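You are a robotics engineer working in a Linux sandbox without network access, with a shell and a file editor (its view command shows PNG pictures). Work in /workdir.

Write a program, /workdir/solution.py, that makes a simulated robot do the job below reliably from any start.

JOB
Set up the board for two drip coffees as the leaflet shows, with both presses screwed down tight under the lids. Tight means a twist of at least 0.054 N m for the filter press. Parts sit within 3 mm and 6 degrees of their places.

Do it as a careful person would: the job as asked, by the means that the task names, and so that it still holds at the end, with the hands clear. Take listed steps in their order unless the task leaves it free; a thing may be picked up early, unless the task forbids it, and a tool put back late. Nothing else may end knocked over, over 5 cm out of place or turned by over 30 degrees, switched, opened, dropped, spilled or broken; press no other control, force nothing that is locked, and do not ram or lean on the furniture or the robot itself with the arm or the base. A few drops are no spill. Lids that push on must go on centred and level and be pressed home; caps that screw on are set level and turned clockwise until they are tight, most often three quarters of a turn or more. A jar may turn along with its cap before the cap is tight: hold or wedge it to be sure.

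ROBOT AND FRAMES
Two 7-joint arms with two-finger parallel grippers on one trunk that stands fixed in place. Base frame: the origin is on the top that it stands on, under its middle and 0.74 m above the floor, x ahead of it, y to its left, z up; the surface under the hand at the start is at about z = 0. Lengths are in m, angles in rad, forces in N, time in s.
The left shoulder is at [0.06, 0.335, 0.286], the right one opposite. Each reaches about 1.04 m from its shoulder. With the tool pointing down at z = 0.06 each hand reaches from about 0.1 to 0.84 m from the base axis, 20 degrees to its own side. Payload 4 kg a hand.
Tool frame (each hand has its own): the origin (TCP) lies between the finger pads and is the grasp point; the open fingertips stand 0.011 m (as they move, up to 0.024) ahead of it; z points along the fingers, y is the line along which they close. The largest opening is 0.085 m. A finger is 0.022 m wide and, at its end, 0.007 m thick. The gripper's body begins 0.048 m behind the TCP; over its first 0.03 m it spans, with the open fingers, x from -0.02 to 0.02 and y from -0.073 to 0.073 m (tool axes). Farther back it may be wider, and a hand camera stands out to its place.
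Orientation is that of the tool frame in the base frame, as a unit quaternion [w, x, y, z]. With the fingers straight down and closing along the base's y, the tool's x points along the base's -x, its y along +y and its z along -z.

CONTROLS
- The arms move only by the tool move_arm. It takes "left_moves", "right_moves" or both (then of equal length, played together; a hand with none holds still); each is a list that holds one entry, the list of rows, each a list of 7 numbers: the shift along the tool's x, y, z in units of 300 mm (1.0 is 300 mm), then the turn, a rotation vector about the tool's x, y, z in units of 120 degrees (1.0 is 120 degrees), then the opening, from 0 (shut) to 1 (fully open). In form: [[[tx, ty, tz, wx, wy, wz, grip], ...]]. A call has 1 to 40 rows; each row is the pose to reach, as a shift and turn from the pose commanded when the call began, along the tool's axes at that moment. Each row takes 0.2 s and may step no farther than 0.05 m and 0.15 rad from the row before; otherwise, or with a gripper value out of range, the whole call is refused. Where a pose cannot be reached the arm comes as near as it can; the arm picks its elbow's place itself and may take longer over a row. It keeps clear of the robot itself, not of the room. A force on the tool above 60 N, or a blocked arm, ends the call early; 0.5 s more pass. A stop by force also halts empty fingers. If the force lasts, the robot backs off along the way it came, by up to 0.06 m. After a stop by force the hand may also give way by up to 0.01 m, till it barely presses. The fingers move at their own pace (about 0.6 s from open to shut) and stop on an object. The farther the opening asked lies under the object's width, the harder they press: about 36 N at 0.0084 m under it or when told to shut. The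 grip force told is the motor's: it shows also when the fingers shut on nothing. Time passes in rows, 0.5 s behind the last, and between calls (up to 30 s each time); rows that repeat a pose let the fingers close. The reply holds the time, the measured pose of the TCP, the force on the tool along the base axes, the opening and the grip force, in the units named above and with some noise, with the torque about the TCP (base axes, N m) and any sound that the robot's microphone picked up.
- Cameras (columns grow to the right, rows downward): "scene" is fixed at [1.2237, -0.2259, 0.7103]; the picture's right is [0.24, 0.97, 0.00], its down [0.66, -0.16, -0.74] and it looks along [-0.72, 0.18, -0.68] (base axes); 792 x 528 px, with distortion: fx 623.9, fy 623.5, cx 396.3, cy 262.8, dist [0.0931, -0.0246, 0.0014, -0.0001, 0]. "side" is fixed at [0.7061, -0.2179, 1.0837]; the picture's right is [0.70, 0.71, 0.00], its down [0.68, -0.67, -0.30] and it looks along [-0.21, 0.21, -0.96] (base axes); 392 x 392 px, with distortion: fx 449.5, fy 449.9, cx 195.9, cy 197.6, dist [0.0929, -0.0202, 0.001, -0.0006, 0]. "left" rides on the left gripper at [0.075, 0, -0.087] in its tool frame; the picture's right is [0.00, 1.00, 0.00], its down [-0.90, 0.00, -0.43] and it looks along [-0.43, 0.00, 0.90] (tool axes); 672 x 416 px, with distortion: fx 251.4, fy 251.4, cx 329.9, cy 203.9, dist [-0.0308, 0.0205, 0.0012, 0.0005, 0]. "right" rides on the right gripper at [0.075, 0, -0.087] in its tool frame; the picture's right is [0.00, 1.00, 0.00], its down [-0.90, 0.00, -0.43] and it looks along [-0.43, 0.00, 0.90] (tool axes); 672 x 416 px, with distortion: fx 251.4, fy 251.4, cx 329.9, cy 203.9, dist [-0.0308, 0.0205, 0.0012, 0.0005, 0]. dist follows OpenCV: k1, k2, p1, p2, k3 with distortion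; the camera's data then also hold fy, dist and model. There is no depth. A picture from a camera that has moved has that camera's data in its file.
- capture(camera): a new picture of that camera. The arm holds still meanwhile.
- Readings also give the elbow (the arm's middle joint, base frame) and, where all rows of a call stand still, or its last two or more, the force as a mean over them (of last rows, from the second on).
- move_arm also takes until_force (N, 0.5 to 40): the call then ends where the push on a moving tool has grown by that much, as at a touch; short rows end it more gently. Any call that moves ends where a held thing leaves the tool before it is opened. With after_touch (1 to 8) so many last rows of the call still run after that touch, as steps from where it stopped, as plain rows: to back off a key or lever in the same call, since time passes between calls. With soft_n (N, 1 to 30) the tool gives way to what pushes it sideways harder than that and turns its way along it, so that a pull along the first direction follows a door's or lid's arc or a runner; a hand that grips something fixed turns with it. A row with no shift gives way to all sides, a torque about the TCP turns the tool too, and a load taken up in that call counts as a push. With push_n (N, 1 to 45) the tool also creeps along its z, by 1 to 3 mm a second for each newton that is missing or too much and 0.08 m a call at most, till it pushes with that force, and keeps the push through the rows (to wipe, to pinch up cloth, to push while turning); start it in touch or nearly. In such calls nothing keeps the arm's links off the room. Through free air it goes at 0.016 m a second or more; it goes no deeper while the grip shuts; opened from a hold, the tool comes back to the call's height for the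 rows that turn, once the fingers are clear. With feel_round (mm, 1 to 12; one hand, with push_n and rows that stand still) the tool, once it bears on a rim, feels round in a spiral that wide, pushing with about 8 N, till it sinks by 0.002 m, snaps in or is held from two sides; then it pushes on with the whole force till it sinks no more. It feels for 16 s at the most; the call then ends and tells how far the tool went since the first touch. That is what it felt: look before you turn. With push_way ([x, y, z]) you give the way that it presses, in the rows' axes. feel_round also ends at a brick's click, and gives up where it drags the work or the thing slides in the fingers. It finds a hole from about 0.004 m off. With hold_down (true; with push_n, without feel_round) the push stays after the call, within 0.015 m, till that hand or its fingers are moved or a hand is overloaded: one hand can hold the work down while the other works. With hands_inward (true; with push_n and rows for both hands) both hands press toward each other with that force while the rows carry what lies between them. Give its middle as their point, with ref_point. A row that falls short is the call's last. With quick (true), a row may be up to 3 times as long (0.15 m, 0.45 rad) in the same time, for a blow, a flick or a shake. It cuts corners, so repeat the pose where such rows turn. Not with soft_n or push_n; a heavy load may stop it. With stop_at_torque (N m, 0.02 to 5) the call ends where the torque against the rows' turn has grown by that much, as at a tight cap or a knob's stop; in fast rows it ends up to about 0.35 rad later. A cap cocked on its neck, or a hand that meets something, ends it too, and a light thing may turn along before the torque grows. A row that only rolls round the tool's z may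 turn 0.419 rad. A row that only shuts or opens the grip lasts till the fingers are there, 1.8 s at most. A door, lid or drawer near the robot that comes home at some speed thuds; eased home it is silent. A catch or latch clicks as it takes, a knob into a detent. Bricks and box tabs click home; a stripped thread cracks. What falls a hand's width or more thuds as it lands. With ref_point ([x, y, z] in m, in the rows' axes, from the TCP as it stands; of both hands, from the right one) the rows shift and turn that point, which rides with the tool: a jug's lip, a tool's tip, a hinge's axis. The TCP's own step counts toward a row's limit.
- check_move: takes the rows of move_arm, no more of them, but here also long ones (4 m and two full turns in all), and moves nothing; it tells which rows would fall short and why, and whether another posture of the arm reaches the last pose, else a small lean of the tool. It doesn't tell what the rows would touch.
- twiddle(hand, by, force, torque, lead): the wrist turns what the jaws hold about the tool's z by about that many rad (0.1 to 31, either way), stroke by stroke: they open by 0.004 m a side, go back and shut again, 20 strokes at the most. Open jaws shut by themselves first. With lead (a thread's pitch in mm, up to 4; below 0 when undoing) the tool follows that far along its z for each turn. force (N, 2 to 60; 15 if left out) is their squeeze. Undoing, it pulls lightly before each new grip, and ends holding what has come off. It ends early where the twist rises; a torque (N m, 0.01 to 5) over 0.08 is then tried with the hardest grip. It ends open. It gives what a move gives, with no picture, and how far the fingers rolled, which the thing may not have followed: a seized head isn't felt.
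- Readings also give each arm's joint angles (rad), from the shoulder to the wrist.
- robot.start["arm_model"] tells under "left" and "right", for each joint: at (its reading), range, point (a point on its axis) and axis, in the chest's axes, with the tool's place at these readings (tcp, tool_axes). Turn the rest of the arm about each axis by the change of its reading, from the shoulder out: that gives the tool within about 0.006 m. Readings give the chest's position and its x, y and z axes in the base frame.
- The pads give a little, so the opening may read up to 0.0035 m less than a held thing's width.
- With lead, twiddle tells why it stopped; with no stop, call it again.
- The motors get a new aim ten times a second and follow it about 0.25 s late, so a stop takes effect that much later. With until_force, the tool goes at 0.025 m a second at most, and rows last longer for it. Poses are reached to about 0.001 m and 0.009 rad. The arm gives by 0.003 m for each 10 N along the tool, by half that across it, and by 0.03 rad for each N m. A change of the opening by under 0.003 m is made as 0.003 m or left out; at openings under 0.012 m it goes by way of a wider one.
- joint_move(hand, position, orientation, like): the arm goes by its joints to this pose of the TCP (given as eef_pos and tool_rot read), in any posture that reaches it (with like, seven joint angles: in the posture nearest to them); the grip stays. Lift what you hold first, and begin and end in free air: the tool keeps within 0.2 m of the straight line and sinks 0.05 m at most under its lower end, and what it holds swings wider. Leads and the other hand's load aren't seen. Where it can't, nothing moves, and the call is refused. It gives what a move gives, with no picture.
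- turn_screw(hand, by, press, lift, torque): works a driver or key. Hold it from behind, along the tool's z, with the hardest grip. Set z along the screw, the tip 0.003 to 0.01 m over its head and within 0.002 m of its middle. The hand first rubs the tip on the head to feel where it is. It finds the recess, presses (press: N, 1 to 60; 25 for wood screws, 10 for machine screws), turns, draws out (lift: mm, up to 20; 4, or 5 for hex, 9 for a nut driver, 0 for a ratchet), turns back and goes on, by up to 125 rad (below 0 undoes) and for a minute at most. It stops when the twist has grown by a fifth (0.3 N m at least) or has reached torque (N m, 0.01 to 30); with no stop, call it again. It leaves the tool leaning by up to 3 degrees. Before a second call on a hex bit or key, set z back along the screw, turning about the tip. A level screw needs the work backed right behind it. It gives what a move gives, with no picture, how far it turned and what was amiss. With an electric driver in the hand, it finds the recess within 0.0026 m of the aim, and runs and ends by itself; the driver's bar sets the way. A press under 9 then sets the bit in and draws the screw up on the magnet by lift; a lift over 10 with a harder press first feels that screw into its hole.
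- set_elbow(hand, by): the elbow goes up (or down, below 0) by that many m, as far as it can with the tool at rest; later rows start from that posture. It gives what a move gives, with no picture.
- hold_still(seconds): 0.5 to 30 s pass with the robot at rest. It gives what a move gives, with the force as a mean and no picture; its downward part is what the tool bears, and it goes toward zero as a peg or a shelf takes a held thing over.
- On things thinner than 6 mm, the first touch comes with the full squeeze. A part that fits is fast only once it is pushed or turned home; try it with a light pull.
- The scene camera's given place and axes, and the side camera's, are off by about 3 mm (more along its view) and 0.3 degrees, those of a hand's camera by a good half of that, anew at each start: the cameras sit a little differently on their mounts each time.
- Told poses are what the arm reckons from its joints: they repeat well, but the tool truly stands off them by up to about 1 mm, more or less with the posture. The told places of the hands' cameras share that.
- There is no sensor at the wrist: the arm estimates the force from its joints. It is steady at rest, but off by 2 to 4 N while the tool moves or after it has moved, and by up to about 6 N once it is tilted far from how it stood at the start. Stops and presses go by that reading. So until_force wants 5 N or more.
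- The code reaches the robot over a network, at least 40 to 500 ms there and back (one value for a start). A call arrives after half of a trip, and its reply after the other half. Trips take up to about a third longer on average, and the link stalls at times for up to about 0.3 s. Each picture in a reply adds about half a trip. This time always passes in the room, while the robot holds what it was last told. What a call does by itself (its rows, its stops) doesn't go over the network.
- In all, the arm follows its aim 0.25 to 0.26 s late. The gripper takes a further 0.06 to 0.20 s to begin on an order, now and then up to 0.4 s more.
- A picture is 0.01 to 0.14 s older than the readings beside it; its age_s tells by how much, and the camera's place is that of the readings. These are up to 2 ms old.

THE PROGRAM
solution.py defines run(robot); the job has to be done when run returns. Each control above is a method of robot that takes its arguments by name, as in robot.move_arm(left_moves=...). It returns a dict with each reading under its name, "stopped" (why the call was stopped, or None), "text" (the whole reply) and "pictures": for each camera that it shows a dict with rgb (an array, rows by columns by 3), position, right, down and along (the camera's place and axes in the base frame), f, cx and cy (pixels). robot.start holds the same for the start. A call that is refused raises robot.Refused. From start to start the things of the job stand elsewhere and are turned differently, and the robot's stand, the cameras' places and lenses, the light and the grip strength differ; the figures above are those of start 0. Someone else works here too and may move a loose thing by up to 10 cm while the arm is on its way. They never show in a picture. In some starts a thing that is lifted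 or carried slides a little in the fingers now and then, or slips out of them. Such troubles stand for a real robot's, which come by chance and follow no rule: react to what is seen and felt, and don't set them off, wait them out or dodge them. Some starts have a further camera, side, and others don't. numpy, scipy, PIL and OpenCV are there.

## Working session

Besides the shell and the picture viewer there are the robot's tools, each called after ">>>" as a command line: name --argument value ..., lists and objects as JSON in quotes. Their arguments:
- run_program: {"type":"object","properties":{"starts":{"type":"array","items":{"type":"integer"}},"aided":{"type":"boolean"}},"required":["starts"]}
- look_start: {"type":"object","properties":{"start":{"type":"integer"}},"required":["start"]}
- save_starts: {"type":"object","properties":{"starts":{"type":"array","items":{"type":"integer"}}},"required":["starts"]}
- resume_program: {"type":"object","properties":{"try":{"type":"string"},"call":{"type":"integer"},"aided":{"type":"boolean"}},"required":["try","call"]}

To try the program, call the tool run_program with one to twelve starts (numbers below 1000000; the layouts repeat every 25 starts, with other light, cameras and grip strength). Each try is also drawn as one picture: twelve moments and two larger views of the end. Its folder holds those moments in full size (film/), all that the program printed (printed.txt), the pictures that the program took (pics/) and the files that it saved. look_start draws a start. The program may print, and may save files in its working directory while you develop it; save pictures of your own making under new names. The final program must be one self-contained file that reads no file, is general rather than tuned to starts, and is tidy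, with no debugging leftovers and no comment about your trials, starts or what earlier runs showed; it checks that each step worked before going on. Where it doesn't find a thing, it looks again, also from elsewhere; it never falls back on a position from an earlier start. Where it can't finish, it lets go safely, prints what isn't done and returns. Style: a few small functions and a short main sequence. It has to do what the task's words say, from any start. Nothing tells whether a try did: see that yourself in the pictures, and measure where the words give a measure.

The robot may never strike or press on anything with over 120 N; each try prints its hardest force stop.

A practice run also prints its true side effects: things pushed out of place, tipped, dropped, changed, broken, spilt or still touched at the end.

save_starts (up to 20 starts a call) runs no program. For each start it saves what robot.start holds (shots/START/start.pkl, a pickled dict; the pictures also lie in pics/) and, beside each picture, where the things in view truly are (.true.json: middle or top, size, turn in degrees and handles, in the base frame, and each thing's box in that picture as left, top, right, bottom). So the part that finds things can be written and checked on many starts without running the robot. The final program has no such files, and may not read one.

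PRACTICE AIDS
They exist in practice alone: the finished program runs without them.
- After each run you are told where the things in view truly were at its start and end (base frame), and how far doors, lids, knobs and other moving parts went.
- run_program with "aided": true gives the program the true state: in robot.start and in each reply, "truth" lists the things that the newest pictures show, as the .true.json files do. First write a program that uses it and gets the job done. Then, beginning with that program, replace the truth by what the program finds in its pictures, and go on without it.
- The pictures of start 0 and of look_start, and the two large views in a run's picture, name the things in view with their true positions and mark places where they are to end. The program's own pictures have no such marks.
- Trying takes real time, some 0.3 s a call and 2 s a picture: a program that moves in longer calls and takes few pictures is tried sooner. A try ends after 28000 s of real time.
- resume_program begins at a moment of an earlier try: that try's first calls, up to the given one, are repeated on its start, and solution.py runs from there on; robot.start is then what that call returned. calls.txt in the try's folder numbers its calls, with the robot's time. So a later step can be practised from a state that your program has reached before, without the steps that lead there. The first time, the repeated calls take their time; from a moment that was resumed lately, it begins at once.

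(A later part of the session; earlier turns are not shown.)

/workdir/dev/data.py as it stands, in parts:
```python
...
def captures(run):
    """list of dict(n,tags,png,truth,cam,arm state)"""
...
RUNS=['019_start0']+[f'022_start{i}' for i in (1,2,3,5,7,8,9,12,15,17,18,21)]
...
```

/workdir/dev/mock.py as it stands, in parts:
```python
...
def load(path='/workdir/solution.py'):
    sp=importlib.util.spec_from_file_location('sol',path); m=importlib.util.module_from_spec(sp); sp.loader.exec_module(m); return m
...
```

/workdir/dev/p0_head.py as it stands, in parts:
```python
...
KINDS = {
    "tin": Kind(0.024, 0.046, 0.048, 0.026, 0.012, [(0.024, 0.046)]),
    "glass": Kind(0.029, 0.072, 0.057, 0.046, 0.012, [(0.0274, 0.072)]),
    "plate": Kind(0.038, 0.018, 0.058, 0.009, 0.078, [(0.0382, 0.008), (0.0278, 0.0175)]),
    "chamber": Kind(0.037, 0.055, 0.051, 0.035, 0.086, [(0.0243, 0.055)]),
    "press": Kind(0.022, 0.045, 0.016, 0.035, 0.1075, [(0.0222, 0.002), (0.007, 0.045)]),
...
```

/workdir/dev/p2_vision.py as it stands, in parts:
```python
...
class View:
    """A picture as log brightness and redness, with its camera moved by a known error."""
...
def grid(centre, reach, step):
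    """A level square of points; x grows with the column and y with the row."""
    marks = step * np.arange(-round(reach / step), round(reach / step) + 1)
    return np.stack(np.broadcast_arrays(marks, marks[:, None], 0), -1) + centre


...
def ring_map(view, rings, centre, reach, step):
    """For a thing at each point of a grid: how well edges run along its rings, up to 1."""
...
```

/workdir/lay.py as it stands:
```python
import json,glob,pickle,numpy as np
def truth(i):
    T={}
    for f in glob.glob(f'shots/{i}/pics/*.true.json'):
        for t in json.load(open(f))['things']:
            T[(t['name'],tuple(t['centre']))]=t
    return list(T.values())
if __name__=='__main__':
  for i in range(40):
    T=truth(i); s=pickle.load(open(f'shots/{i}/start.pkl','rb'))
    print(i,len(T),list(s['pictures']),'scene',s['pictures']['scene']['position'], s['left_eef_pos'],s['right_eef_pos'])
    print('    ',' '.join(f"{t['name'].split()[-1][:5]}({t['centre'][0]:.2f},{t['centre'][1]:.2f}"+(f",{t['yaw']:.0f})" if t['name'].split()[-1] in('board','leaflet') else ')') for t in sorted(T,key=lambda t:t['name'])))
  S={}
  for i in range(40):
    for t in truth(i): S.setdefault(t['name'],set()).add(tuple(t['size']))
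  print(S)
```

View /workdir/v/m.png

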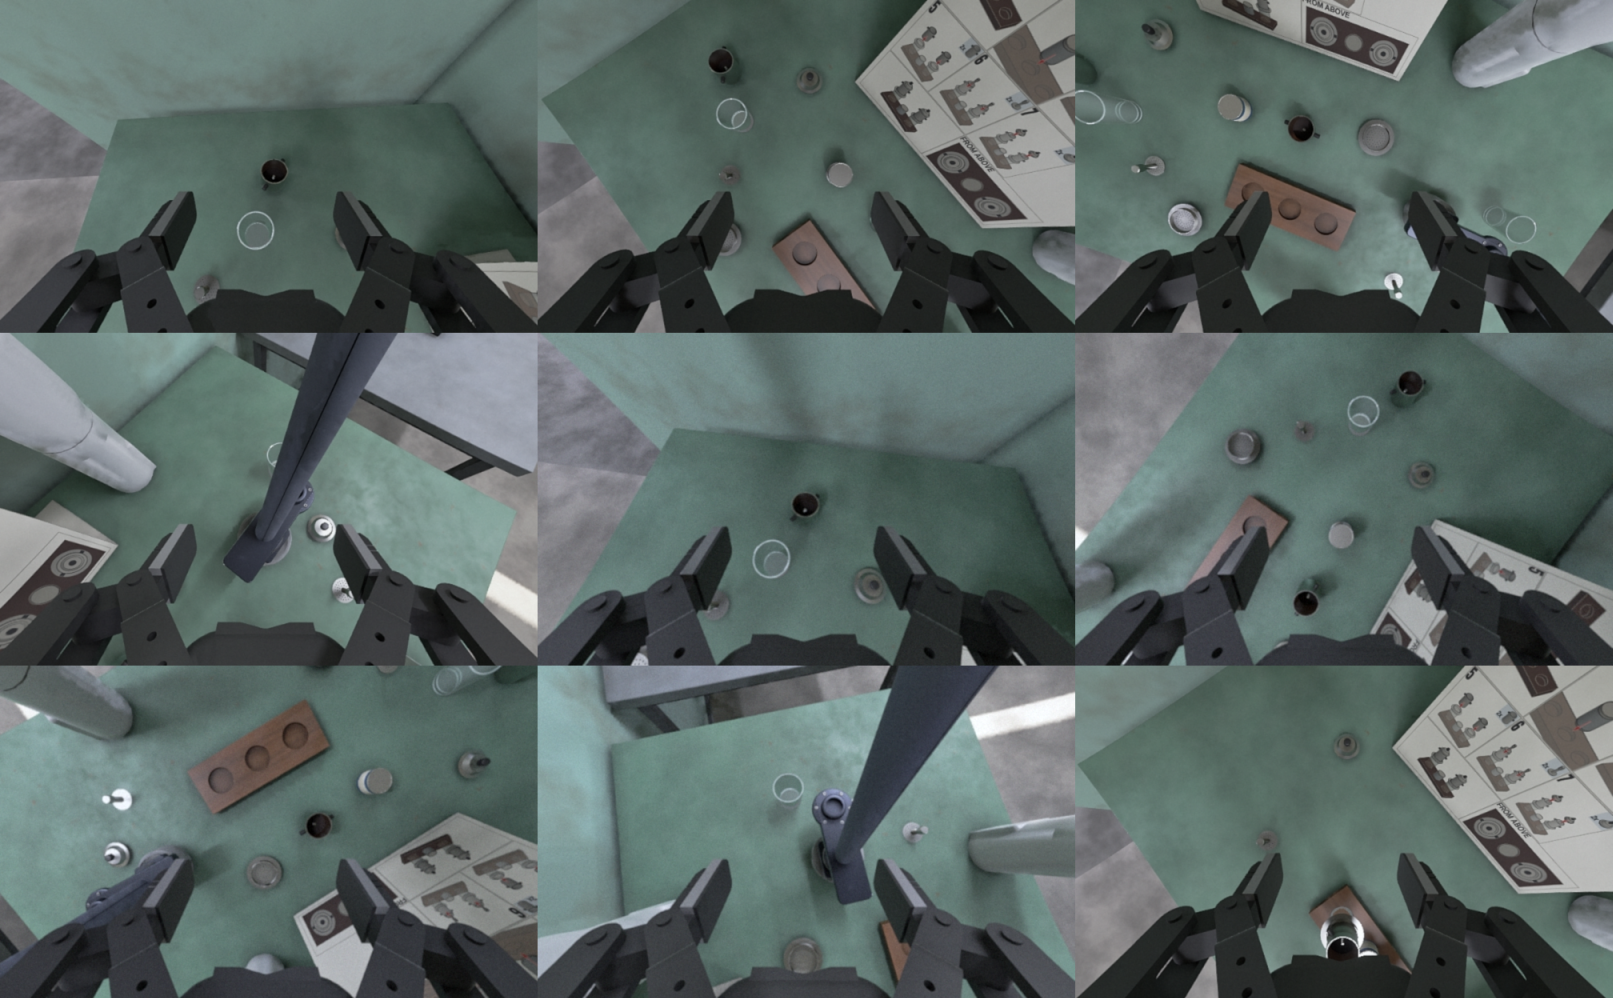

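```bash
cd /workdir && cat > dev/t_fp.py <<'EOF'
exec(open('/workdir/dev/vt.py').read())
import os; os.chdir('/workdir')
from scipy.ndimage import maximum_filter
def surv(r):
    C=[c for c in captures(r) if c['tags'][1] in('overlook','survey') and 'run' in c['tags'][2:4] and 'recover' not in c['tags']]
    i=int(r.split('start')[1]); return C,truth(i)
if __name__=='__main__':
  STEP=0.002; D={}
  for r in RUNS:
    C,T=surv(r); t0=time.time()
    P=[dict(name=t['name'].split()[-1],foot=np.array([*t['centre'][:2],0])) for t in T if t['name'].split()[-1] in KINDS]
    centre=np.array([0.42,0.04,0]); reach=0.66; G=grid(centre,reach,STEP)
    V=[View(load(c['png'])) for c in C]
    maps={n:np.array([ring_map(v,k.rings,centre,reach,STEP) for v in V],np.float16) for n,k in KINDS.items()}
    print(r,[c['cam'] for c in C],round(time.time()-t0,1))
    for p in P:
        near=np.hypot(*(G-p['foot'])[...,:2].transpose(2,0,1))<0.008
        row=[]
        for n in KINDS:
            s=np.sort(maps[n][:,near].max(1))[::-1]; row.append('%s%.2f %.2f %.2f'%('*' if n==p['name'] else ' ',*s[:3]))
        print('  %-8s'%p['name'],p['foot'][:2],' |'.join(row))
    if len(sys.argv)>1 and r==sys.argv[1]: break
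EOF
python3 dev/t_fp.py 022_start3
```

```text
019_start0 ['left', 'left', 'left', 'left', 'right', 'right', 'right', 'right'] 9.3
  glass    [0.315 0.114]  0.48 0.44 0.19 |*0.79 0.78 0.75 | 0.27 0.22 0.16 | 0.63 0.50 0.46 | 0.34 0.32 0.24 | 0.23 0.23 0.15
  plate    [ 0.209 -0.133]  0.60 0.57 0.53 | 0.42 0.06 0.06 |*0.80 0.77 0.69 | 0.57 0.42 0.37 | 0.40 0.29 0.25 | 0.43 0.38 0.36
  chamber  [0.436 0.058]  0.92 0.92 0.92 | 0.56 0.43 0.43 | 0.45 0.43 0.29 |*0.92 0.90 0.88 | 0.42 0.41 0.29 | 0.37 0.36 0.29
  lid      [0.075 0.132]  0.65 0.27 0.23 | 0.24 0.04 0.03 | 0.57 0.55 0.44 | 0.52 0.18 0.10 | 0.67 0.41 0.39 |*0.80 0.71 0.67
  glass    [0.779 0.133]  0.49 0.42 0.40 |*0.79 0.77 0.76 | 0.40 0.19 0.19 | 0.54 0.50 0.44 | 0.45 0.31 0.30 | 0.34 0.34 0.29
  plate    [0.703 0.037]  0.55 0.54 0.46 | 0.68 0.67 0.47 |*0.76 0.76 0.73 | 0.56 0.55 0.48 | 0.43 0.36 0.31 | 0.44 0.35 0.32
  chamber  [ 0.582 -0.196]  0.89 0.88 0.58 | 0.37 0.37 0.29 | 0.27 0.20 0.18 |*0.87 0.85 0.56 | 0.33 0.29 0.22 | 0.36 0.25 0.24
  lid      [ 0.764 -0.133]  0.36 0.36 0.36 | 0.13 0.03 0.03 | 0.50 0.48 0.43 | 0.30 0.29 0.25 | 0.43 0.41 0.35 |*0.69 0.68 0.56
  tin      [0.618 0.098] *0.87 0.87 0.79 | 0.59 0.56 0.31 | 0.48 0.47 0.31 | 0.86 0.83 0.80 | 0.27 0.24 0.23 | 0.41 0.39 0.25
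  press    [0.172 0.119]  0.13 0.12 0.08 | 0.16 0.03 0.03 | 0.18 0.17 0.17 | 0.11 0.06 0.01 |*0.63 0.62 0.62 | 0.47 0.45 0.44
  press    [ 0.841 -0.037]  0.45 0.18 0.11 | 0.18 0.10 0.02 | 0.23 0.23 0.23 | 0.32 0.12 0.06 |*0.71 0.70 0.63 | 0.53 0.50 0.41
022_start1 ['left', 'left', 'left', 'left', 'right', 'right', 'right', 'right'] 9.2
  glass    [0.512 0.083]  0.43 0.42 0.38 |*0.80 0.77 0.76 | 0.24 0.22 0.17 | 0.49 0.44 0.42 | 0.35 0.33 0.29 | 0.29 0.25 0.24
  plate    [0.302 0.048]  0.56 0.55 0.47 | 0.56 0.55 0.02 |*0.80 0.74 0.62 | 0.57 0.57 0.27 | 0.29 0.29 0.27 | 0.43 0.31 0.30
  chamber  [ 0.258 -0.126]  0.89 0.88 0.88 | 0.47 0.46 0.44 | 0.37 0.28 0.21 |*0.88 0.88 0.84 | 0.26 0.22 0.17 | 0.36 0.32 0.28
  lid      [0.116 0.031]  0.72 0.64 0.16 | 0.72 0.47 0.21 | 0.54 0.53 0.38 | 0.73 0.62 0.12 | 0.65 0.59 0.33 |*0.78 0.69 0.63
  glass    [ 0.708 -0.03 ]  0.74 0.73 0.07 |*0.80 0.79 0.70 | 0.58 0.53 0.11 | 0.75 0.73 0.32 | 0.40 0.38 0.27 | 0.43 0.42 0.20
  plate    [ 0.662 -0.245]  0.33 0.07 0.06 | 0.07 0.06 0.00 |*0.81 0.75 0.46 | 0.06 0.06 0.00 | 0.27 0.26 0.18 | 0.40 0.31 0.25
  chamber  [ 0.88  -0.154]  0.88 0.83 0.44 | 0.49 0.39 0.18 | 0.29 0.28 0.22 |*0.87 0.85 0.79 | 0.36 0.30 0.18 | 0.32 0.27 0.27
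  lid      [0.802 0.038]  0.77 0.76 0.72 | 0.72 0.61 0.34 | 0.54 0.54 0.52 | 0.80 0.75 0.66 | 0.73 0.71 0.62 |*0.76 0.76 0.72
  tin      [0.417 0.03 ] *0.89 0.89 0.87 | 0.48 0.47 0.26 | 0.42 0.40 0.33 | 0.87 0.85 0.84 | 0.25 0.24 0.21 | 0.40 0.38 0.37
  press    [ 0.148 -0.056]  0.45 0.24 0.09 | 0.22 0.07 0.05 | 0.26 0.15 0.15 | 0.36 0.17 0.15 |*0.70 0.61 0.44 | 0.56 0.35 0.22
  press    [0.678 0.079]  0.47 0.45 0.00 | 0.26 0.23 0.03 | 0.18 0.18 0.17 | 0.41 0.40 0.01 |*0.77 0.76 0.64 | 0.39 0.33 0.32
022_start2 ['right', 'right', 'right', 'right', 'left', 'left', 'left', 'left'] 8.8
  glass    [ 0.449 -0.122]  0.44 0.43 0.12 |*0.80 0.79 0.76 | 0.38 0.26 0.16 | 0.53 0.48 0.42 | 0.39 0.37 0.31 | 0.26 0.26 0.25
  plate    [0.833 0.219]  0.46 0.45 0.29 | 0.06 0.05 0.00 |*0.70 0.69 0.66 | 0.23 0.16 0.15 | 0.37 0.35 0.32 | 0.33 0.32 0.31
  chamber  [ 0.915 -0.084]  0.92 0.87 0.84 | 0.55 0.54 0.43 | 0.43 0.26 0.23 |*0.91 0.90 0.85 | 0.33 0.25 0.23 | 0.32 0.30 0.24
  lid      [ 0.745 -0.09 ]  0.69 0.66 0.40 | 0.39 0.34 0.10 | 0.59 0.58 0.56 | 0.63 0.59 0.20 | 0.67 0.65 0.61 |*0.82 0.79 0.75
  glass    [0.319 0.168]  0.46 0.41 0.38 |*0.78 0.76 0.69 | 0.10 0.09 0.07 | 0.51 0.45 0.42 | 0.31 0.31 0.29 | 0.31 0.31 0.30
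  plate    [0.262 0.044]  0.54 0.50 0.27 | 0.28 0.12 0.11 |*0.81 0.63 0.62 | 0.50 0.46 0.23 | 0.31 0.28 0.24 | 0.37 0.31 0.30
  chamber  [ 0.315 -0.084]  0.91 0.88 0.88 | 0.51 0.47 0.47 | 0.50 0.49 0.25 |*0.89 0.89 0.86 | 0.43 0.36 0.19 | 0.45 0.38 0.27
  lid      [ 0.151 -0.107]  0.76 0.34 0.22 | 0.67 0.08 0.00 | 0.54 0.53 0.52 | 0.76 0.17 0.15 | 0.62 0.53 0.34 |*0.80 0.76 0.72
  tin      [0.687 0.185] *0.88 0.83 0.39 | 0.40 0.34 0.14 | 0.50 0.27 0.25 | 0.87 0.80 0.34 | 0.25 0.18 0.17 | 0.24 0.23 0.23
  press    [0.72  0.097]  0.51 0.42 0.17 | 0.26 0.21 0.18 | 0.19 0.16 0.14 | 0.40 0.34 0.18 |*0.67 0.65 0.63 | 0.39 0.38 0.29
  press    [ 0.286 -0.238]  0.14 0.10 0.04 | 0.25 0.15 0.03 | 0.21 0.20 0.19 | 0.14 0.08 0.02 |*0.66 0.62 0.60 | 0.48 0.44 0.41
022_start3 ['right', 'right', 'right', 'right', 'left', 'left', 'left', 'left'] 8.9
  glass    [ 0.952 -0.004]  0.33 0.13 0.12 |*0.76 0.74 0.60 | 0.17 0.15 0.10 | 0.40 0.37 0.31 | 0.33 0.24 0.24 | 0.32 0.29 0.21
  plate    [0.713 0.046]  0.56 0.56 0.53 | 0.69 0.66 0.59 |*0.72 0.71 0.69 | 0.59 0.59 0.55 | 0.32 0.32 0.28 | 0.34 0.33 0.31
  chamber  [ 0.515 -0.004]  0.93 0.92 0.91 | 0.55 0.53 0.48 | 0.47 0.46 0.32 |*0.93 0.91 0.90 | 0.51 0.43 0.33 | 0.35 0.33 0.31
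  lid      [ 0.77  -0.124]  0.68 0.48 0.41 | 0.41 0.11 0.09 | 0.58 0.56 0.53 | 0.62 0.35 0.24 | 0.73 0.56 0.54 |*0.79 0.77 0.75
  glass    [0.327 0.248]  0.24 0.07 0.06 |*0.78 0.77 0.77 | 0.18 0.18 0.12 | 0.37 0.29 0.21 | 0.38 0.32 0.30 | 0.33 0.24 0.21
  plate    [ 0.236 -0.006]  0.65 0.56 0.43 | 0.73 0.65 0.11 |*0.79 0.74 0.64 | 0.62 0.53 0.20 | 0.32 0.32 0.26 | 0.38 0.33 0.31
  chamber  [0.162 0.222]  0.91 0.89 0.57 | 0.46 0.41 0.30 | 0.30 0.29 0.27 |*0.92 0.91 0.89 | 0.37 0.36 0.29 | 0.33 0.23 0.21
  lid      [ 0.114 -0.093]  0.72 0.68 0.37 | 0.32 0.25 0.10 | 0.56 0.52 0.50 | 0.63 0.58 0.24 | 0.65 0.63 0.48 |*0.80 0.70 0.69
  tin      [0.386 0.012] *0.93 0.90 0.87 | 0.63 0.58 0.37 | 0.47 0.45 0.40 | 0.88 0.87 0.84 | 0.23 0.20 0.20 | 0.38 0.37 0.27
  press    [ 0.672 -0.171]  0.23 0.16 0.07 | 0.21 0.09 0.08 | 0.18 0.15 0.15 | 0.13 0.11 0.07 |*0.68 0.66 0.64 | 0.43 0.41 0.27
  press    [ 0.423 -0.147]  0.24 0.24 0.11 | 0.16 0.12 0.12 | 0.23 0.22 0.21 | 0.15 0.12 0.05 |*0.68 0.67 0.64 | 0.50 0.47 0.42
```

```bash
cd /workdir && cat dev/ev.py; for r in runs/022_start*; do echo $r; grep -a -i "left the tool\|TROUBLE\|MOVED\|thud" $r/printed.txt | cut -c1-260 | head -14; done
```

```text
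import pickle,sys,numpy as np,glob
sys.path.insert(0,'/workdir/dev')
from lg import heading
from scipy.spatial.transform import Rotation as Rot
np.set_printoptions(precision=1,suppress=True,linewidth=200)
for run in sys.argv[1:]:
    L=pickle.load(open(f'/workdir/runs/{run}/log.pkl','rb')); st={}; ref=None
    print('==',run)
    for e in L:
        r=e['reply']; h=e['side'][0] if e['side'] else e['kw'].get('hand')
        if h: st[h]=r; cur=h
        tags=[t.split(':')[0] for t in e['tags']]
        if 'screw_down' in tags: continue
        if h and r['stopped'] and 'left the tool' in r['stopped']: print('  ',e['n'],'LEFT',tags[:4],np.array(r[h+'_eef_pos'])*1000)
        if e['name']!='capture' or not st: continue
        q=st[cur]; p=np.array(q[cur+'_eef_pos']); R=Rot.from_quat(np.roll(q[cur+'_tool_rot'],-1)).as_matrix()
        if q[cur+'_gripper_force']>5:
            ts=[t for t in r['truth'] if t['name'].split()[-1] not in('board','leaflet')]
            if not ts: continue
            t=min(ts,key=lambda t:np.linalg.norm(np.array(t['centre'])-p-R[:,2]*0.025))
            o=(np.array(t['centre'])-p)@R*1000; y=(t['yaw']-heading(q[cur+'_tool_rot'])[0])
            if ref is None: ref=(o,y,e['n'])
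            elif np.linalg.norm(o-ref[0])>1.7 or t['tilt']>1 or abs((y-ref[1]+180)%360-180)>2: print('  ',e['n'],'from',ref[2],tags[1],t['name'].split()[-1],'shift',o-ref[0],'tilt',t['tilt'],'yaw %.0f'%((y-ref[1]+180)%360-180),q[cur+'_gripper_width'])
        else: ref=None
runs/022_start1
TROUBLE press -1 a chamber is out of sight
479 779.5 ['take_knob:643', 'screw_down:665', 'install:702'] ['heard: thud']
TROUBLE press -1 the grip missed a press
TROUBLE press -1 the grip missed a press
TROUBLE press -1 the grip missed a press
runs/022_start12
78 103.0 ['follow:405', 'travel:417', 'seat:613'] ['heard: thud', 'stopped (left hand): the held thing left the tool; the commanded pose is now the measured one']
TROUBLE tin 0 the left arm was stopped on its way
MOVED tin [-0.025 -0.021  0.   ]
221 263.5 ['go:328', 'lower:546', 'set_aside:582'] ['stopped in row 4 (right hand): the held thing left the tool; the commanded pose is now the measured one']
TROUBLE plate -1 the right arm was stopped on its way
TROUBLE press -1 a chamber is out of sight
576 740.6 ['take_knob:643', 'screw_down:665', 'install:702'] ['heard: thud']
577 746.6 ['follow:405', 'travel:417', 'take_knob:647'] ['heard: thud, thud, thud']
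TROUBLE press -1 the grip missed a press
TROUBLE press -1 the grip missed a press
TROUBLE press -1 the grip missed a press
runs/022_start15
84 137.2 ['follow:405', 'travel:417', 'set_aside:579'] ['heard: thud', 'stopped (left hand): the held thing left the tool; the commanded pose is now the measured one']
TROUBLE tin 0 the left arm was stopped on its way
318 485.0 ['go:328', 'pick:532', 'fetch:598'] ['stopped in row 5 (right hand): the held thing left the tool; the commanded pose is now the measured one']
TROUBLE chamber -1 the right arm was stopped on its way
370 555.5 ['follow:405', 'travel:417', 'seat:613'] ['heard: thud', 'stopped (right hand): the held thing left the tool; the commanded pose is now the measured one']
TROUBLE chamber -1 the right arm was stopped on its way
451 678.3 ['go:328', 'follow:408', 'travel:417'] ['heard: thud', 'stopped in row 1 (left hand): the held thing left the tool; the commanded pose is now the measured one']
TROUBLE chamber 1 the left arm was stopped on its way
TROUBLE press 1 a chamber is out of sight
863 1394.2 ['take_knob:643', 'screw_down:665', 'install:702'] ['heard: thud']
TROUBLE press 1 the grip missed a press
TROUBLE press 1 the grip missed a press
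TROUBLE press 1 the grip missed a press
runs/022_start17
TROUBLE press -1 a press does not come tight
TROUBLE press -1 a press does not come tight
TROUBLE press -1 a press does not come tight
TROUBLE press -1 a press does not come tight
runs/022_start18
TROUBLE plate 1 the grip missed a plate
TROUBLE plate 1 a plate is not where it was
TROUBLE plate 1 a plate is not where it was
TROUBLE plate 1 a plate is not where it was
runs/022_start2
TROUBLE tin 0 the grip missed a tin
222 258.6 ['follow:405', 'travel:417', 'set_aside:579'] ['heard: thud', 'stopped (left hand): the held thing left the tool; the commanded pose is now the measured one']
TROUBLE plate 1 the left arm was stopped on its way
TROUBLE plate 1 a plate is not where it was
TROUBLE plate 1 a plate is not where it was
TROUBLE plate 1 a plate is not where it was
runs/022_start21
TROUBLE press -1 the right arm was stopped on its way
TROUBLE press -1 the grip missed a press
529 742.0 ['go:328', 'follow:402', 'travel:417'] ['stopped in row 1 (right hand): the held thing left the tool; the commanded pose is now the measured one']
TROUBLE press -1 the grip missed a press
TROUBLE press -1 the right arm was stopped on its way
runs/022_start3
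TROUBLE press -1 a press does not come tight
TROUBLE press -1 a press does not come tight
TROUBLE press -1 a press does not come tight
TROUBLE press -1 a press does not come tight
runs/022_start5
TROUBLE glass -1 the grip missed a glass
TROUBLE press -1 a chamber is out of sight
489 816.4 ['take_knob:643', 'screw_down:665', 'install:702'] ['heard: thud, thud']
490 820.0 ['follow:405', 'travel:417', 'take_knob:647'] ['heard: thud, thud']
TROUBLE press -1 the grip missed a press
TROUBLE press -1 the grip missed a press
TROUBLE press -1 the grip missed a press
runs/022_start7
212 333.7 ['go:328', 'pick:532', 'fetch:598'] ['stopped in row 5 (left hand): the held thing left the tool; the commanded pose is now the measured one']
TROUBLE plate 1 the left arm was stopped on its way
TROUBLE plate 1 the right arm finds no way
TROUBLE plate 1 the right arm finds no way
TROUBLE plate 1 the right arm finds no way
runs/022_start8
293 392.9 ['go:328', 'pick:532', 'fetch:598'] ['stopped in row 5 (left hand): the held thing left the tool; the commanded pose is now the measured one']
TROUBLE chamber -1 the left arm was stopped on its way
397 531.7 ['follow:405', 'travel:417', 'seat:613'] ['heard: thud', 'stopped (left hand): the held thing left the tool; the commanded pose is now the measured one']
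TROUBLE chamber 1 the left arm was stopped on its way
TROUBLE press -1 the grip missed a press
TROUBLE press -1 the grip missed a press
TROUBLE press -1 the grip missed a press
TROUBLE press -1 the grip missed a press
runs/022_start9
TROUBLE press -1 the grip missed a press
429 607.9 ['go:328', 'follow:402', 'travel:417'] ['stopped in row 1 (right hand): the held thing left the tool; the commanded pose is now the measured one']
TROUBLE press -1 the grip missed a press
TROUBLE press -1 the grip missed a press
TROUBLE press -1 the grip missed a press
```

```bash
cd /workdir && cat > dev/t_slip.py <<'EOF'
import pickle,sys,numpy as np,glob
np.set_printoptions(precision=0,suppress=True,linewidth=200)
for run in sys.argv[1:]:
    L=pickle.load(open(f'/workdir/runs/{run}/log.pkl','rb')); last={}; held=None
    for k,e in enumerate(L):
        r=e['reply']; h=e['side'][0] if e['side'] else e['kw'].get('hand'); tags=[t.split(':')[0] for t in e['tags']]
        if 'screw_down' in tags: break
        if h and r['stopped'] and 'left the tool' in r['stopped']:
            p=np.array(r[h+'_eef_pos']); print(run,e['n'],tags[:4],'at',p*1000,'before',np.array(last[h][h+'_eef_pos'])*1000,'dt',round(r['time_s']-last[h]['time_s'],1),'since grip',round(r['time_s']-tg,1),'w',last[h][h+'_gripper_width'],r[h+'_gripper_width'])
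            w=last[h][h+'_gripper_width']; seen=set()
            for f in L[k+1:k+45]:
                for t in f['reply'].get('truth') or []:
                    c=np.array(t['centre'])
                    if np.hypot(*(c-p)[:2])<0.09 and t['name'].split()[-1] not in('board','leaflet') and (t['name'],*c) not in seen:
                        seen.add((t['name'],*c)); print('      ',f['n'],t['name'],(c-p)[:2]*1000,t['foot_top_z'],'tilt',t['tilt'])
                if len(seen)>2: break
        if h:
            if 'grip' in tags[:1] and 'pick' in tags[:2]: tg=r['time_s']
            last[h]=r
EOF
python3 dev/t_slip.py 022_start12 022_start15 022_start2 022_start7 022_start8; python3 dev/ev.py 022_start1 022_start2 022_start3 022_start5 022_start7 022_start8 022_start9 022_start12 022_start15 022_start17 022_start18 022_start21 | cut -c1-150
```

```text
022_start12 78 ['swing', 'follow', 'travel', 'seat'] at [558. 174. 183.] before [606. 232. 180.] dt 1.4 since grip 4.2 w 0.0476 0.0
       79 condensed milk tin [24. 37.] [0.0, 0.046] tilt 0
       134 condensed milk tin [23. 37.] [0.09, 0.136] tilt 0
022_start12 221 ['move', 'go', 'lower', 'set_aside'] at [181. -88.  59.] before [180. -87. 118.] dt 1.7 since grip 8.6 w 0.0567 0.0
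       222 drip plate [-2. -1.] [0.0, 0.017] tilt 0
       269 drip plate [-2. -0.] [0.09, 0.107] tilt 0
       270 drip plate [-2. -1.] [0.09, 0.107] tilt 0
022_start15 84 ['swing', 'follow', 'travel', 'set_aside'] at [442.  55. 181.] before [643. 242. 181.] dt 2.4 since grip 6.5 w 0.0476 0.0
       85 condensed milk tin [  7. -45.] [0.0, 0.046] tilt 0
       128 condensed milk tin [  8. -45.] [0.0, 0.046] tilt 0
       130 condensed milk tin [  7. -45.] [0.091, 0.137] tilt 0
022_start15 318 ['move', 'go', 'pick', 'fetch'] at [ 176. -112.  142.] before [ 176. -111.   56.] dt 2.2 since grip 2.2 w 0.0508 0.008
       319 filter chamber [-1.  1.] [0.0, 0.055] tilt 0
       367 filter chamber [-1.  1.] [0.089, 0.145] tilt 0
       369 filter chamber [0. 1.] [0.124, 0.179] tilt 0
022_start15 370 ['swing', 'follow', 'travel', 'seat'] at [221.  22. 214.] before [ 175. -111.  180.] dt 2.4 since grip 7.2 w 0.0508 0.0
       371 filter chamber [ 41. -52.] [0.0, 0.055] tilt 0
       416 filter chamber [ 42. -52.] [0.0, 0.055] tilt 0
       418 filter chamber [ 41. -53.] [0.089, 0.144] tilt 0
022_start15 451 ['move', 'go', 'follow', 'travel'] at [436.  52. 146.] before [436.  52. 180.] dt 1.3 since grip 10.0 w 0.0503 0.0396
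       452 filter chamber [-32.  40.] [0.0, 0.055] tilt 0
       499 filter chamber [-32.  40.] [0.09, 0.145] tilt 0
       501 filter chamber [-32.  38.] [0.184, 0.239] tilt 0
022_start2 222 ['swing', 'follow', 'travel', 'set_aside'] at [817. 195. 184.] before [831. 219. 180.] dt 1.2 since grip 4.0 w 0.0568 0.0
       223 drip plate [-11.  23.] [0.0, 0.017] tilt 0
022_start7 212 ['move', 'go', 'pick', 'fetch'] at [ 193. -101.  105.] before [ 193. -101.   29.] dt 2.3 since grip 2.3 w 0.0576 0.0
       213 drip plate [-3. -0.] [0.0, 0.017] tilt 0
022_start8 293 ['move', 'go', 'pick', 'fetch'] at [179.  -4. 146.] before [179.  -4.  55.] dt 1.9 since grip 1.9 w 0.0504 0.0184
       294 filter chamber [-64.  -6.] [0.0, 0.055] tilt 0
       295 filter chamber [-63.  -6.] [0.0, 0.055] tilt 0
       340 filter chamber [-64.  -6.] [0.091, 0.146] tilt 0
022_start8 397 ['swing', 'follow', 'travel', 'seat'] at [381. -10. 301.] before [278. -59. 299.] dt 2.9 since grip 7.0 w 0.0508 0.0
       398 filter chamber [-12.  -0.] [0.0, 0.055] tilt 0
       443 filter chamber [-12.  -0.] [0.09, 0.145] tilt 0
       444 filter chamber [-12.  -1.] [0.09, 0.145] tilt 0
== 022_start1
   130 from 123 set_aside glass shift [-0.9  0.8  1.8] tilt 0 yaw 3 0.0573
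   132 from 123 lower glass shift [-1.5 -0.3  1.2] tilt 0 yaw 3 0.0573
   470 from 467 overlook press shift [0.6 0.4 0. ] tilt 25 yaw 1 0.0159
   473 from 467 overlook press shift [ 1.2  0.8 -0.2] tilt 25 yaw 1 0.0159
   476 from 467 overlook press shift [ 0.3 -0.1 -0.2] tilt 42 yaw 4 0.0159
   477 from 467 recover press shift [ 0.3 -0.1 -0.2] tilt 42 yaw 4 0.0159
   478 from 467 recover press shift [ 0.3 -0.1 -0.2] tilt 42 yaw 4 0.0159
   510 from 507 overlook plate shift [-37.2  75.  -91.3] tilt 0 yaw 166 0.0
   513 from 507 overlook chamber shift [-116.5   49.  -160.3] tilt 0 yaw -171 0.0
   516 from 507 overlook chamber shift [-2.3 42.2  1.1] tilt 90 yaw 117 0.0
   517 from 507 recover chamber shift [-2.3 42.2  1.1] tilt 90 yaw 117 0.0
   518 from 507 recover chamber shift [-2.3 42.2  1.1] tilt 90 yaw 117 0.0
   550 from 547 overlook plate shift [-37.6  74.1 -91.6] tilt 0 yaw 166 0.0
   553 from 547 overlook chamber shift [-117.6   48.4 -160.4] tilt 0 yaw -171 0.0
   556 from 547 overlook chamber shift [-2.7 42.   0.2] tilt 90 yaw 116 0.0
   557 from 547 recover chamber shift [-2.7 42.   0.2] tilt 90 yaw 116 0.0
   558 from 547 recover chamber shift [-2.7 42.   0.2] tilt 90 yaw 116 0.0
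== 022_start2
   222 LEFT ['swing', 'follow', 'travel', 'set_aside'] [817.4 195.4 184.3]
   223 from 218 recover plate shift [-69.1 -18.9 137.6] tilt 0 yaw 4 0.0
   224 from 218 run plate shift [-69.1 -18.9 137.6] tilt 0 yaw 4 0.0
== 022_start3
   133 from 131 pick glass shift [ 1.1  0.1 -1.4] tilt 0 yaw 0 0.0576
   550 from 546 overlook press shift [-0.7  0.8 -0.6] tilt 22 yaw 1 0.0157
   553 from 546 overlook press shift [ 0.4 -0.   0.3] tilt 22 yaw 1 0.0157
   556 from 546 overlook press shift [ 0.2  0.8 -0. ] tilt 22 yaw 1 0.0157
   557 from 546 recover press shift [ 0.2  0.8 -0. ] tilt 22 yaw 1 0.0157
   558 from 546 recover press shift [-0.4  0.1 -0.3] tilt 22 yaw 1 0.0157
   586 from 582 overlook press shift [-0.8  0.2  0.7] tilt 21 yaw 2 0.0157
   589 from 582 overlook press shift [ 0.4  0.5 -0.1] tilt 22 yaw 2 0.0157
   592 from 582 overlook press shift [-0.2 -0.6  0.9] tilt 21 yaw 1 0.0157
   593 from 582 recover press shift [-0.2 -0.6  0.9] tilt 21 yaw 1 0.0157
   594 from 582 recover press shift [-0.2 -0.6  0.9] tilt 21 yaw 1 0.0157
   622 from 618 overlook press shift [ 0.1 -0.6  0.7] tilt 21 yaw 1 0.0157
   625 from 618 overlook press shift [-0.1 -0.2  0.3] tilt 21 yaw 2 0.0157
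   628 from 618 overlook press shift [-0.1  0.6  1. ] tilt 21 yaw 1 0.0157
   629 from 618 recover press shift [-0.7 -0.1  0.7] tilt 21 yaw 1 0.0157
   630 from 618 recover press shift [-0.7 -0.1  0.7] tilt 21 yaw 1 0.0157
== 022_start5
   156 from 149 seat glass shift [ 1.6 -0.2 -4. ] tilt 2 yaw 0 0.056
   159 from 149 lower glass shift [ 2.2 -0.6 -4.1] tilt 2 yaw -0 0.056
   238 from 232 seat plate shift [ 0.2 -0.7  0.9] tilt 0 yaw -4 0.0576
   241 from 232 lower plate shift [-0.2 -0.6  0.5] tilt 0 yaw -4 0.0576
   479 from 476 overlook press shift [0.4 0.1 0.2] tilt 23 yaw -1 0.0156
   482 from 476 overlook press shift [0.4 0.5 0.5] tilt 23 yaw -1 0.0156
   486 from 476 overlook press shift [ 0.4 -0.6  1.2] tilt 32 yaw 2 0.0156
   487 from 476 recover press shift [ 0.4 -0.6  1.2] tilt 32 yaw 2 0.0156
   488 from 476 recover press shift [ 0.4 -0.6  1.2] tilt 32 yaw 2 0.0156
   521 from 518 overlook plate shift [245.8 238.6  47.5] tilt 0 yaw -69 0.0
   524 from 518 overlook chamber shift [192.3 162.3  -8.9] tilt 0 yaw -2 0.0
   528 from 518 overlook lid shift [205.4  54.2 107.4] tilt 0 yaw 121 0.0
   529 from 518 recover lid shift [205.4  54.2 107.4] tilt 0 yaw 121 0.0
   530 from 518 recover lid shift [205.4  54.2 107.4] tilt 0 yaw 121 0.0
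   563 from 560 overlook plate shift [246.1 236.8  49. ] tilt 0 yaw -70 0.0
   566 from 560 overlook chamber shift [191.8 160.5  -7.7] tilt 0 yaw -3 0.0
   570 from 560 overlook lid shift [205.5  52.  109.9] tilt 0 yaw 121 0.0
   571 from 560 recover lid shift [205.5  52.  109.9] tilt 0 yaw 121 0.0
   572 from 560 recover lid shift [205.5  52.  109.9] tilt 0 yaw 121 0.0
== 022_start7
   212 LEFT ['move', 'go', 'pick', 'fetch'] [ 193.4 -100.7  104.7]
   213 from 211 recover plate shift [-0.8  3.6 76. ] tilt 0 yaw 3 0.0
   214 from 211 run plate shift [-0.8  3.6 76. ] tilt 0 yaw 3 0.0
== 022_start8
   137 from 135 pick glass shift [-4.6 -0.4  2.6] tilt 0 yaw 0 0.0576
   172 from 165 seat glass shift [-0.3 -0.9 -3.8] tilt 0 yaw -0 0.056
   175 from 165 lower glass shift [ 0.2 -1.1 -2.8] tilt 0 yaw 0 0.056
   226 from 220 seat plate shift [-0.7  0.1 -0. ] tilt 1 yaw -5 0.0576
   229 from 220 lower plate shift [-0.6 -0.2  0.1] tilt 1 yaw -5 0.0576
   293 LEFT ['move', 'go', 'pick', 'fetch'] [179.1  -4.2 145.5]
   397 LEFT ['swing', 'follow', 'travel', 'seat'] [381.   -9.7 301.2]
   398 from 393 recover chamber shift [-10.8   3.4 245.4] tilt 0 yaw -32 0.0
   399 from 393 run chamber shift [-10.8   3.4 245.4] tilt 0 yaw -32 0.0
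   473 from 466 seat press shift [0.8 0.3 0.3] tilt 0 yaw -5 0.016
   476 from 466 lower press shift [ 0.1  0.7 -0.6] tilt 0 yaw -8 0.0156
   574 from 571 overlook chamber shift [ 31.9 -99.9 -81.9] tilt 0 yaw -112 0.0
   577 from 571 overlook press shift [  11.  -235.4 -109. ] tilt 0 yaw -15 0.0
   580 from 571 overlook lid shift [-132.7   90.8  -91.7] tilt 0 yaw -138 0.0
   581 from 571 recover lid shift [-132.7   90.8  -91.7] tilt 0 yaw -138 0.0
   582 from 571 recover lid shift [-132.7   90.8  -91.7] tilt 0 yaw -138 0.0
   611 from 608 overlook chamber shift [  30.4 -100.5  -82.4] tilt 0 yaw -112 0.0
   614 from 608 overlook press shift [   9.4 -236.  -108.8] tilt 0 yaw -15 0.0
   617 from 608 overlook lid shift [-134.4   88.4  -91.3] tilt 0 yaw -138 0.0
   618 from 608 recover lid shift [-134.4   88.4  -91.3] tilt 0 yaw -138 0.0
   619 from 608 recover lid shift [-134.4   88.4  -91.3] tilt 0 yaw -138 0.0
   648 from 645 overlook chamber shift [  31.3 -100.4  -83.6] tilt 0 yaw -111 0.0
   651 from 645 overlook press shift [  11.1 -234.1 -108.5] tilt 0 yaw -16 0.0
   654 from 645 overlook lid shift [-133.    88.6  -91.9] tilt 0 yaw -137 0.0
   655 from 645 recover lid shift [-133.    88.6  -91.9] tilt 0 yaw -137 0.0
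   656 from 645 recover lid shift [-133.    88.6  -91.9] tilt 0 yaw -137 0.0
== 022_start9
   429 LEFT ['move', 'go', 'follow', 'travel'] [205.2  99.5 180.1]
   450 from 447 overlook chamber shift [ 152.6 -235.5    0.9] tilt 0 yaw 146 0.0
   453 from 447 overlook press shift [ 296.  -148.3   39.5] tilt 0 yaw -65 0.0
   456 from 447 overlook press shift [  46.5  154.5 -103.2] tilt 0 yaw -171 0.0
   457 from 447 recover press shift [  46.5  154.5 -103.2] tilt 0 yaw -171 0.0
   458 from 447 recover press shift [  46.5  154.5 -103.2] tilt 0 yaw -171 0.0
   503 from 500 overlook chamber shift [ 152.6 -236.5    0.1] tilt 0 yaw 146 0.0
   506 from 500 overlook press shift [ 294.3 -148.9   37.6] tilt 0 yaw 132 0.0
   509 from 500 overlook press shift [  48.2  150.  -101.3] tilt 0 yaw 26 0.0
   510 from 500 recover press shift [  48.2  150.  -101.3] tilt 0 yaw 26 0.0
   511 from 500 recover press shift [  48.2  150.  -101.3] tilt 0 yaw 26 0.0
   543 from 540 overlook chamber shift [ 153.6 -237.4    0.6] tilt 0 yaw 146 0.0
   546 from 540 overlook press shift [ 294.5 -150.    39.3] tilt 0 yaw 133 0.0
   549 from 540 overlook press shift [  48.9  151.2 -102.3] tilt 0 yaw 27 0.0
   550 from 540 recover press shift [  48.9  151.2 -102.3] tilt 0 yaw 27 0.0
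   551 from 540 recover press shift [  48.9  151.2 -102.3] tilt 0 yaw 27 0.0
== 022_start12
   78 LEFT ['swing', 'follow', 'travel', 'seat'] [558.4 174.3 182.7]
   79 from 74 recover tin shift [ 12.  -42.6 135.2] tilt 0 yaw 14 0.0
   80 from 74 run tin shift [ 12.  -42.6 135.2] tilt 0 yaw 14 0.0
   220 from 213 set_aside plate shift [-1.2  0.6  3.4] tilt 1 yaw -2 0.0567
   221 LEFT ['move', 'go', 'lower', 'set_aside'] [180.8 -87.7  59.1]
   222 from 213 recover plate shift [-2.  -0.5 30.1] tilt 0 yaw 0 0.0
   223 from 213 run plate shift [-2.  -0.5 30.1] tilt 0 yaw 0 0.0
   347 from 339 seat chamber shift [0.4 0.1 1.7] tilt 0 yaw -2 0.05
   350 from 339 lower chamber shift [-0.5  0.   1.7] tilt 0 yaw -2 0.05
   397 from 388 lower press shift [-1.4 -0.3  0.9] tilt 0 yaw -0 0.0157
   566 from 563 overlook press shift [ 0.6 -0.1  1.3] tilt 25 yaw -11 0.0157
   570 from 563 overlook press shift [ 0.1 -0.7  0.7] tilt 25 yaw -11 0.0157
   573 from 563 overlook press shift [ 0.8 -0.4  0.2] tilt 17 yaw -12 0.0157
   574 from 563 recover press shift [ 0.8 -0.4  0.2] tilt 17 yaw -12 0.0157
   575 from 563 recover press shift [ 0.8 -0.4  0.2] tilt 17 yaw -12 0.0157
   608 from 605 overlook press shift [142.3 -67.5 251.3] tilt 0 yaw 5 0.0
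   612 from 605 overlook chamber shift [291.4 -73.7 222.6] tilt 0 yaw -113 0.0
   615 from 605 overlook plate shift [ 299.8 -187.5  248.1] tilt 0 yaw -169 0.0
   616 from 605 recover plate shift [ 299.8 -187.5  248.1] tilt 0 yaw -169 0.0
   617 from 605 recover plate shift [ 299.8 -187.5  248.1] tilt 0 yaw -169 0.0
   650 from 647 overlook press shift [143.9 -67.3 251.1] tilt 0 yaw 5 0.0
   654 from 647 overlook chamber shift [291.  -73.5 221.4] tilt 0 yaw -112 0.0
   657 from 647 overlook plate shift [ 300.1 -185.9  247.8] tilt 0 yaw -169 0.0
   658 from 647 recover plate shift [ 300.1 -185.9  247.8] tilt 0 yaw -169 0.0
   659 from 647 recover plate shift [ 300.1 -185.9  247.8] tilt 0 yaw -169 0.0
== 022_start15
   84 LEFT ['swing', 'follow', 'travel', 'set_aside'] [442.3  54.8 180.8]
   85 from 80 recover tin shift [ 31.1  32.3 133. ] tilt 0 yaw -18 0.0
   86 from 80 run tin shift [ 31.1  32.3 133. ] tilt 0 yaw -18 0.0
   318 LEFT ['move', 'go', 'pick', 'fetch'] [ 175.9 -111.9  142. ]
   370 LEFT ['swing', 'follow', 'travel', 'seat'] [221.3  21.7 214.2]
   371 from 366 recover chamber shift [-49.3  37.7 159.3] tilt 0 yaw -29 0.0
   372 from 366 run chamber shift [-49.3  37.7 159.3] tilt 0 yaw -29 0.0
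   424 from 417 seat chamber shift [ 0.9 -0.1  0.7] tilt 0 yaw 3 0.0503
   427 from 417 lower chamber shift [0.9 0.5 0.4] tilt 0 yaw 3 0.0503
   451 LEFT ['move', 'go', 'follow', 'travel'] [435.8  52.5 145.7]
   505 from 498 seat chamber shift [-0.2 -0.7  2.1] tilt 0 yaw -1 0.05
   508 from 498 lower chamber shift [-0.1  0.6  2.5] tilt 0 yaw -1 0.05
   528 from 522 seat press shift [-1.2  1.7  0.4] tilt 0 yaw 0 0.016
   724 from 716 set_aside press shift [0.4 0.1 5.5] tilt 1 yaw -2 0.0156
   726 from 716 lower press shift [0.7 0.2 5.2] tilt 1 yaw -2 0.0156
   853 from 850 overlook press shift [ 0.2 -0.6  0.5] tilt 22 yaw -5 0.016
   857 from 850 overlook press shift [-0.3  0.7  0.1] tilt 22 yaw -5 0.016
   860 from 850 overlook press shift [-0.2 -0.1  0.1] tilt 4 yaw -7 0.016
   861 from 850 recover press shift [-0.2 -0.1  0.1] tilt 4 yaw -7 0.016
   862 from 850 recover press shift [-0.2 -0.1  0.1] tilt 4 yaw -7 0.016
   894 from 891 overlook plate shift [117.2 120.8  68. ] tilt 0 yaw 153 0.0
   898 from 891 overlook plate shift [387.7 178.8 198.6] tilt 0 yaw 148 0.0
   901 from 891 overlook chamber shift [209.7 177.4 173.6] tilt 90 yaw 174 0.0
   902 from 891 recover chamber shift [209.7 177.4 173.6] tilt 90 yaw 174 0.0
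   903 from 891 recover chamber shift [209.7 177.4 173.6] tilt 90 yaw 174 0.0
   935 from 932 overlook plate shift [117.5 120.4  68.9] tilt 0 yaw 154 0.0
   939 from 932 overlook plate shift [385.3 177.7 198.9] tilt 0 yaw 148 0.0
   942 from 932 overlook chamber shift [208.2 175.6 173.4] tilt 90 yaw 175 0.0
   943 from 932 recover chamber shift [208.2 175.6 173.4] tilt 90 yaw 175 0.0
   944 from 932 recover chamber shift [208.2 175.6 173.4] tilt 90 yaw 175 0.0
== 022_start17
   211 from 202 set_aside plate shift [-1.3  0.2  1.4] tilt 0 yaw 1 0.0576
   547 from 544 overlook press shift [-0.5  0.1  0.3] tilt 11 yaw 2 0.0156
   550 from 544 overlook press shift [-0.4  0.4 -0.7] tilt 28 yaw 0 0.0156
   554 from 544 overlook press shift [ 0.5 -0.  -0.9] tilt 28 yaw 0 0.0156
   555 from 544 recover press shift [ 0.5 -0.  -0.9] tilt 28 yaw 0 0.0156
   556 from 544 recover press shift [ 0.5 -0.  -0.9] tilt 28 yaw 0 0.0156
   586 from 583 overlook press shift [-0.4  1.3 -1.2] tilt 10 yaw 1 0.0156
   589 from 583 overlook press shift [-0.8  0.5 -0.7] tilt 28 yaw 0 0.0156
   593 from 583 overlook press shift [ 0.5  1.5 -1.7] tilt 28 yaw 0 0.0156
   594 from 583 recover press shift [ 0.8  0.5 -1.5] tilt 28 yaw 0 0.0156
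   595 from 583 recover press shift [ 0.8  0.5 -1.5] tilt 28 yaw 0 0.0156
   625 from 622 overlook press shift [-0.2  1.  -0. ] tilt 10 yaw 1 0.0156
   628 from 622 overlook press shift [-0.3  1.2 -0.3] tilt 27 yaw 1 0.0156
   632 from 622 overlook press shift [-0.2  0.7 -0.9] tilt 27 yaw 1 0.0156
   633 from 622 recover press shift [ 0.2  0.7 -1.8] tilt 27 yaw 1 0.0156
   634 from 622 recover press shift [-0.2  0.7 -0.9] tilt 27 yaw 1 0.0156
== 022_start18
== 022_start21
   257 from 248 set_aside plate shift [-2.3  0.7  0.3] tilt 0 yaw -0 0.058
   259 from 248 lower plate shift [-1.8  0.5 -0.4] tilt 0 yaw -0 0.058
   275 from 273 pick plate shift [-0.7 -0.4  1.5] tilt 0 yaw 0 0.0576
   328 from 320 seat chamber shift [-1.1  0.6  0.4] tilt 1 yaw 4 0.0508
   331 from 320 lower chamber shift [-1.3  0.8  0.7] tilt 1 yaw 4 0.0508
   351 from 345 seat press shift [ 0.7 -0.6  0.3] tilt 0 yaw 3 0.016
   354 from 345 lower press shift [-0.   0.3  0.1] tilt 0 yaw 3 0.016
   529 LEFT ['move', 'go', 'follow', 'travel'] [189.  244.5 179.9]
   562 from 556 overlook chamber shift [ 95.4 -21.6  61.7] tilt 0 yaw 45 0.0
   565 from 556 overlook press shift [211.3 108.8 189.2] tilt 0 yaw 85 0.0
   568 from 556 overlook lid shift [-125.8  106.1   12.4] tilt 0 yaw -119 0.0
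   569 from 556 recover lid shift [-125.8  106.1   12.4] tilt 0 yaw -119 0.0
   570 from 556 recover lid shift [-125.8  106.1   12.4] tilt 0 yaw -119 0.0
   614 from 608 overlook chamber shift [ 96.6 -21.7  62.2] tilt 0 yaw 44 0.0
   617 from 608 overlook press shift [214.  109.8 188.9] tilt 0 yaw 84 0.0
   620 from 608 overlook lid shift [-124.1  106.9   13.2] tilt 0 yaw -121 0.0
   621 from 608 recover lid shift [-124.1  106.9   13.2] tilt 0 yaw -121 0.0
   622 from 608 recover lid shift [-124.1  106.9   13.2] tilt 0 yaw -121 0.0
```

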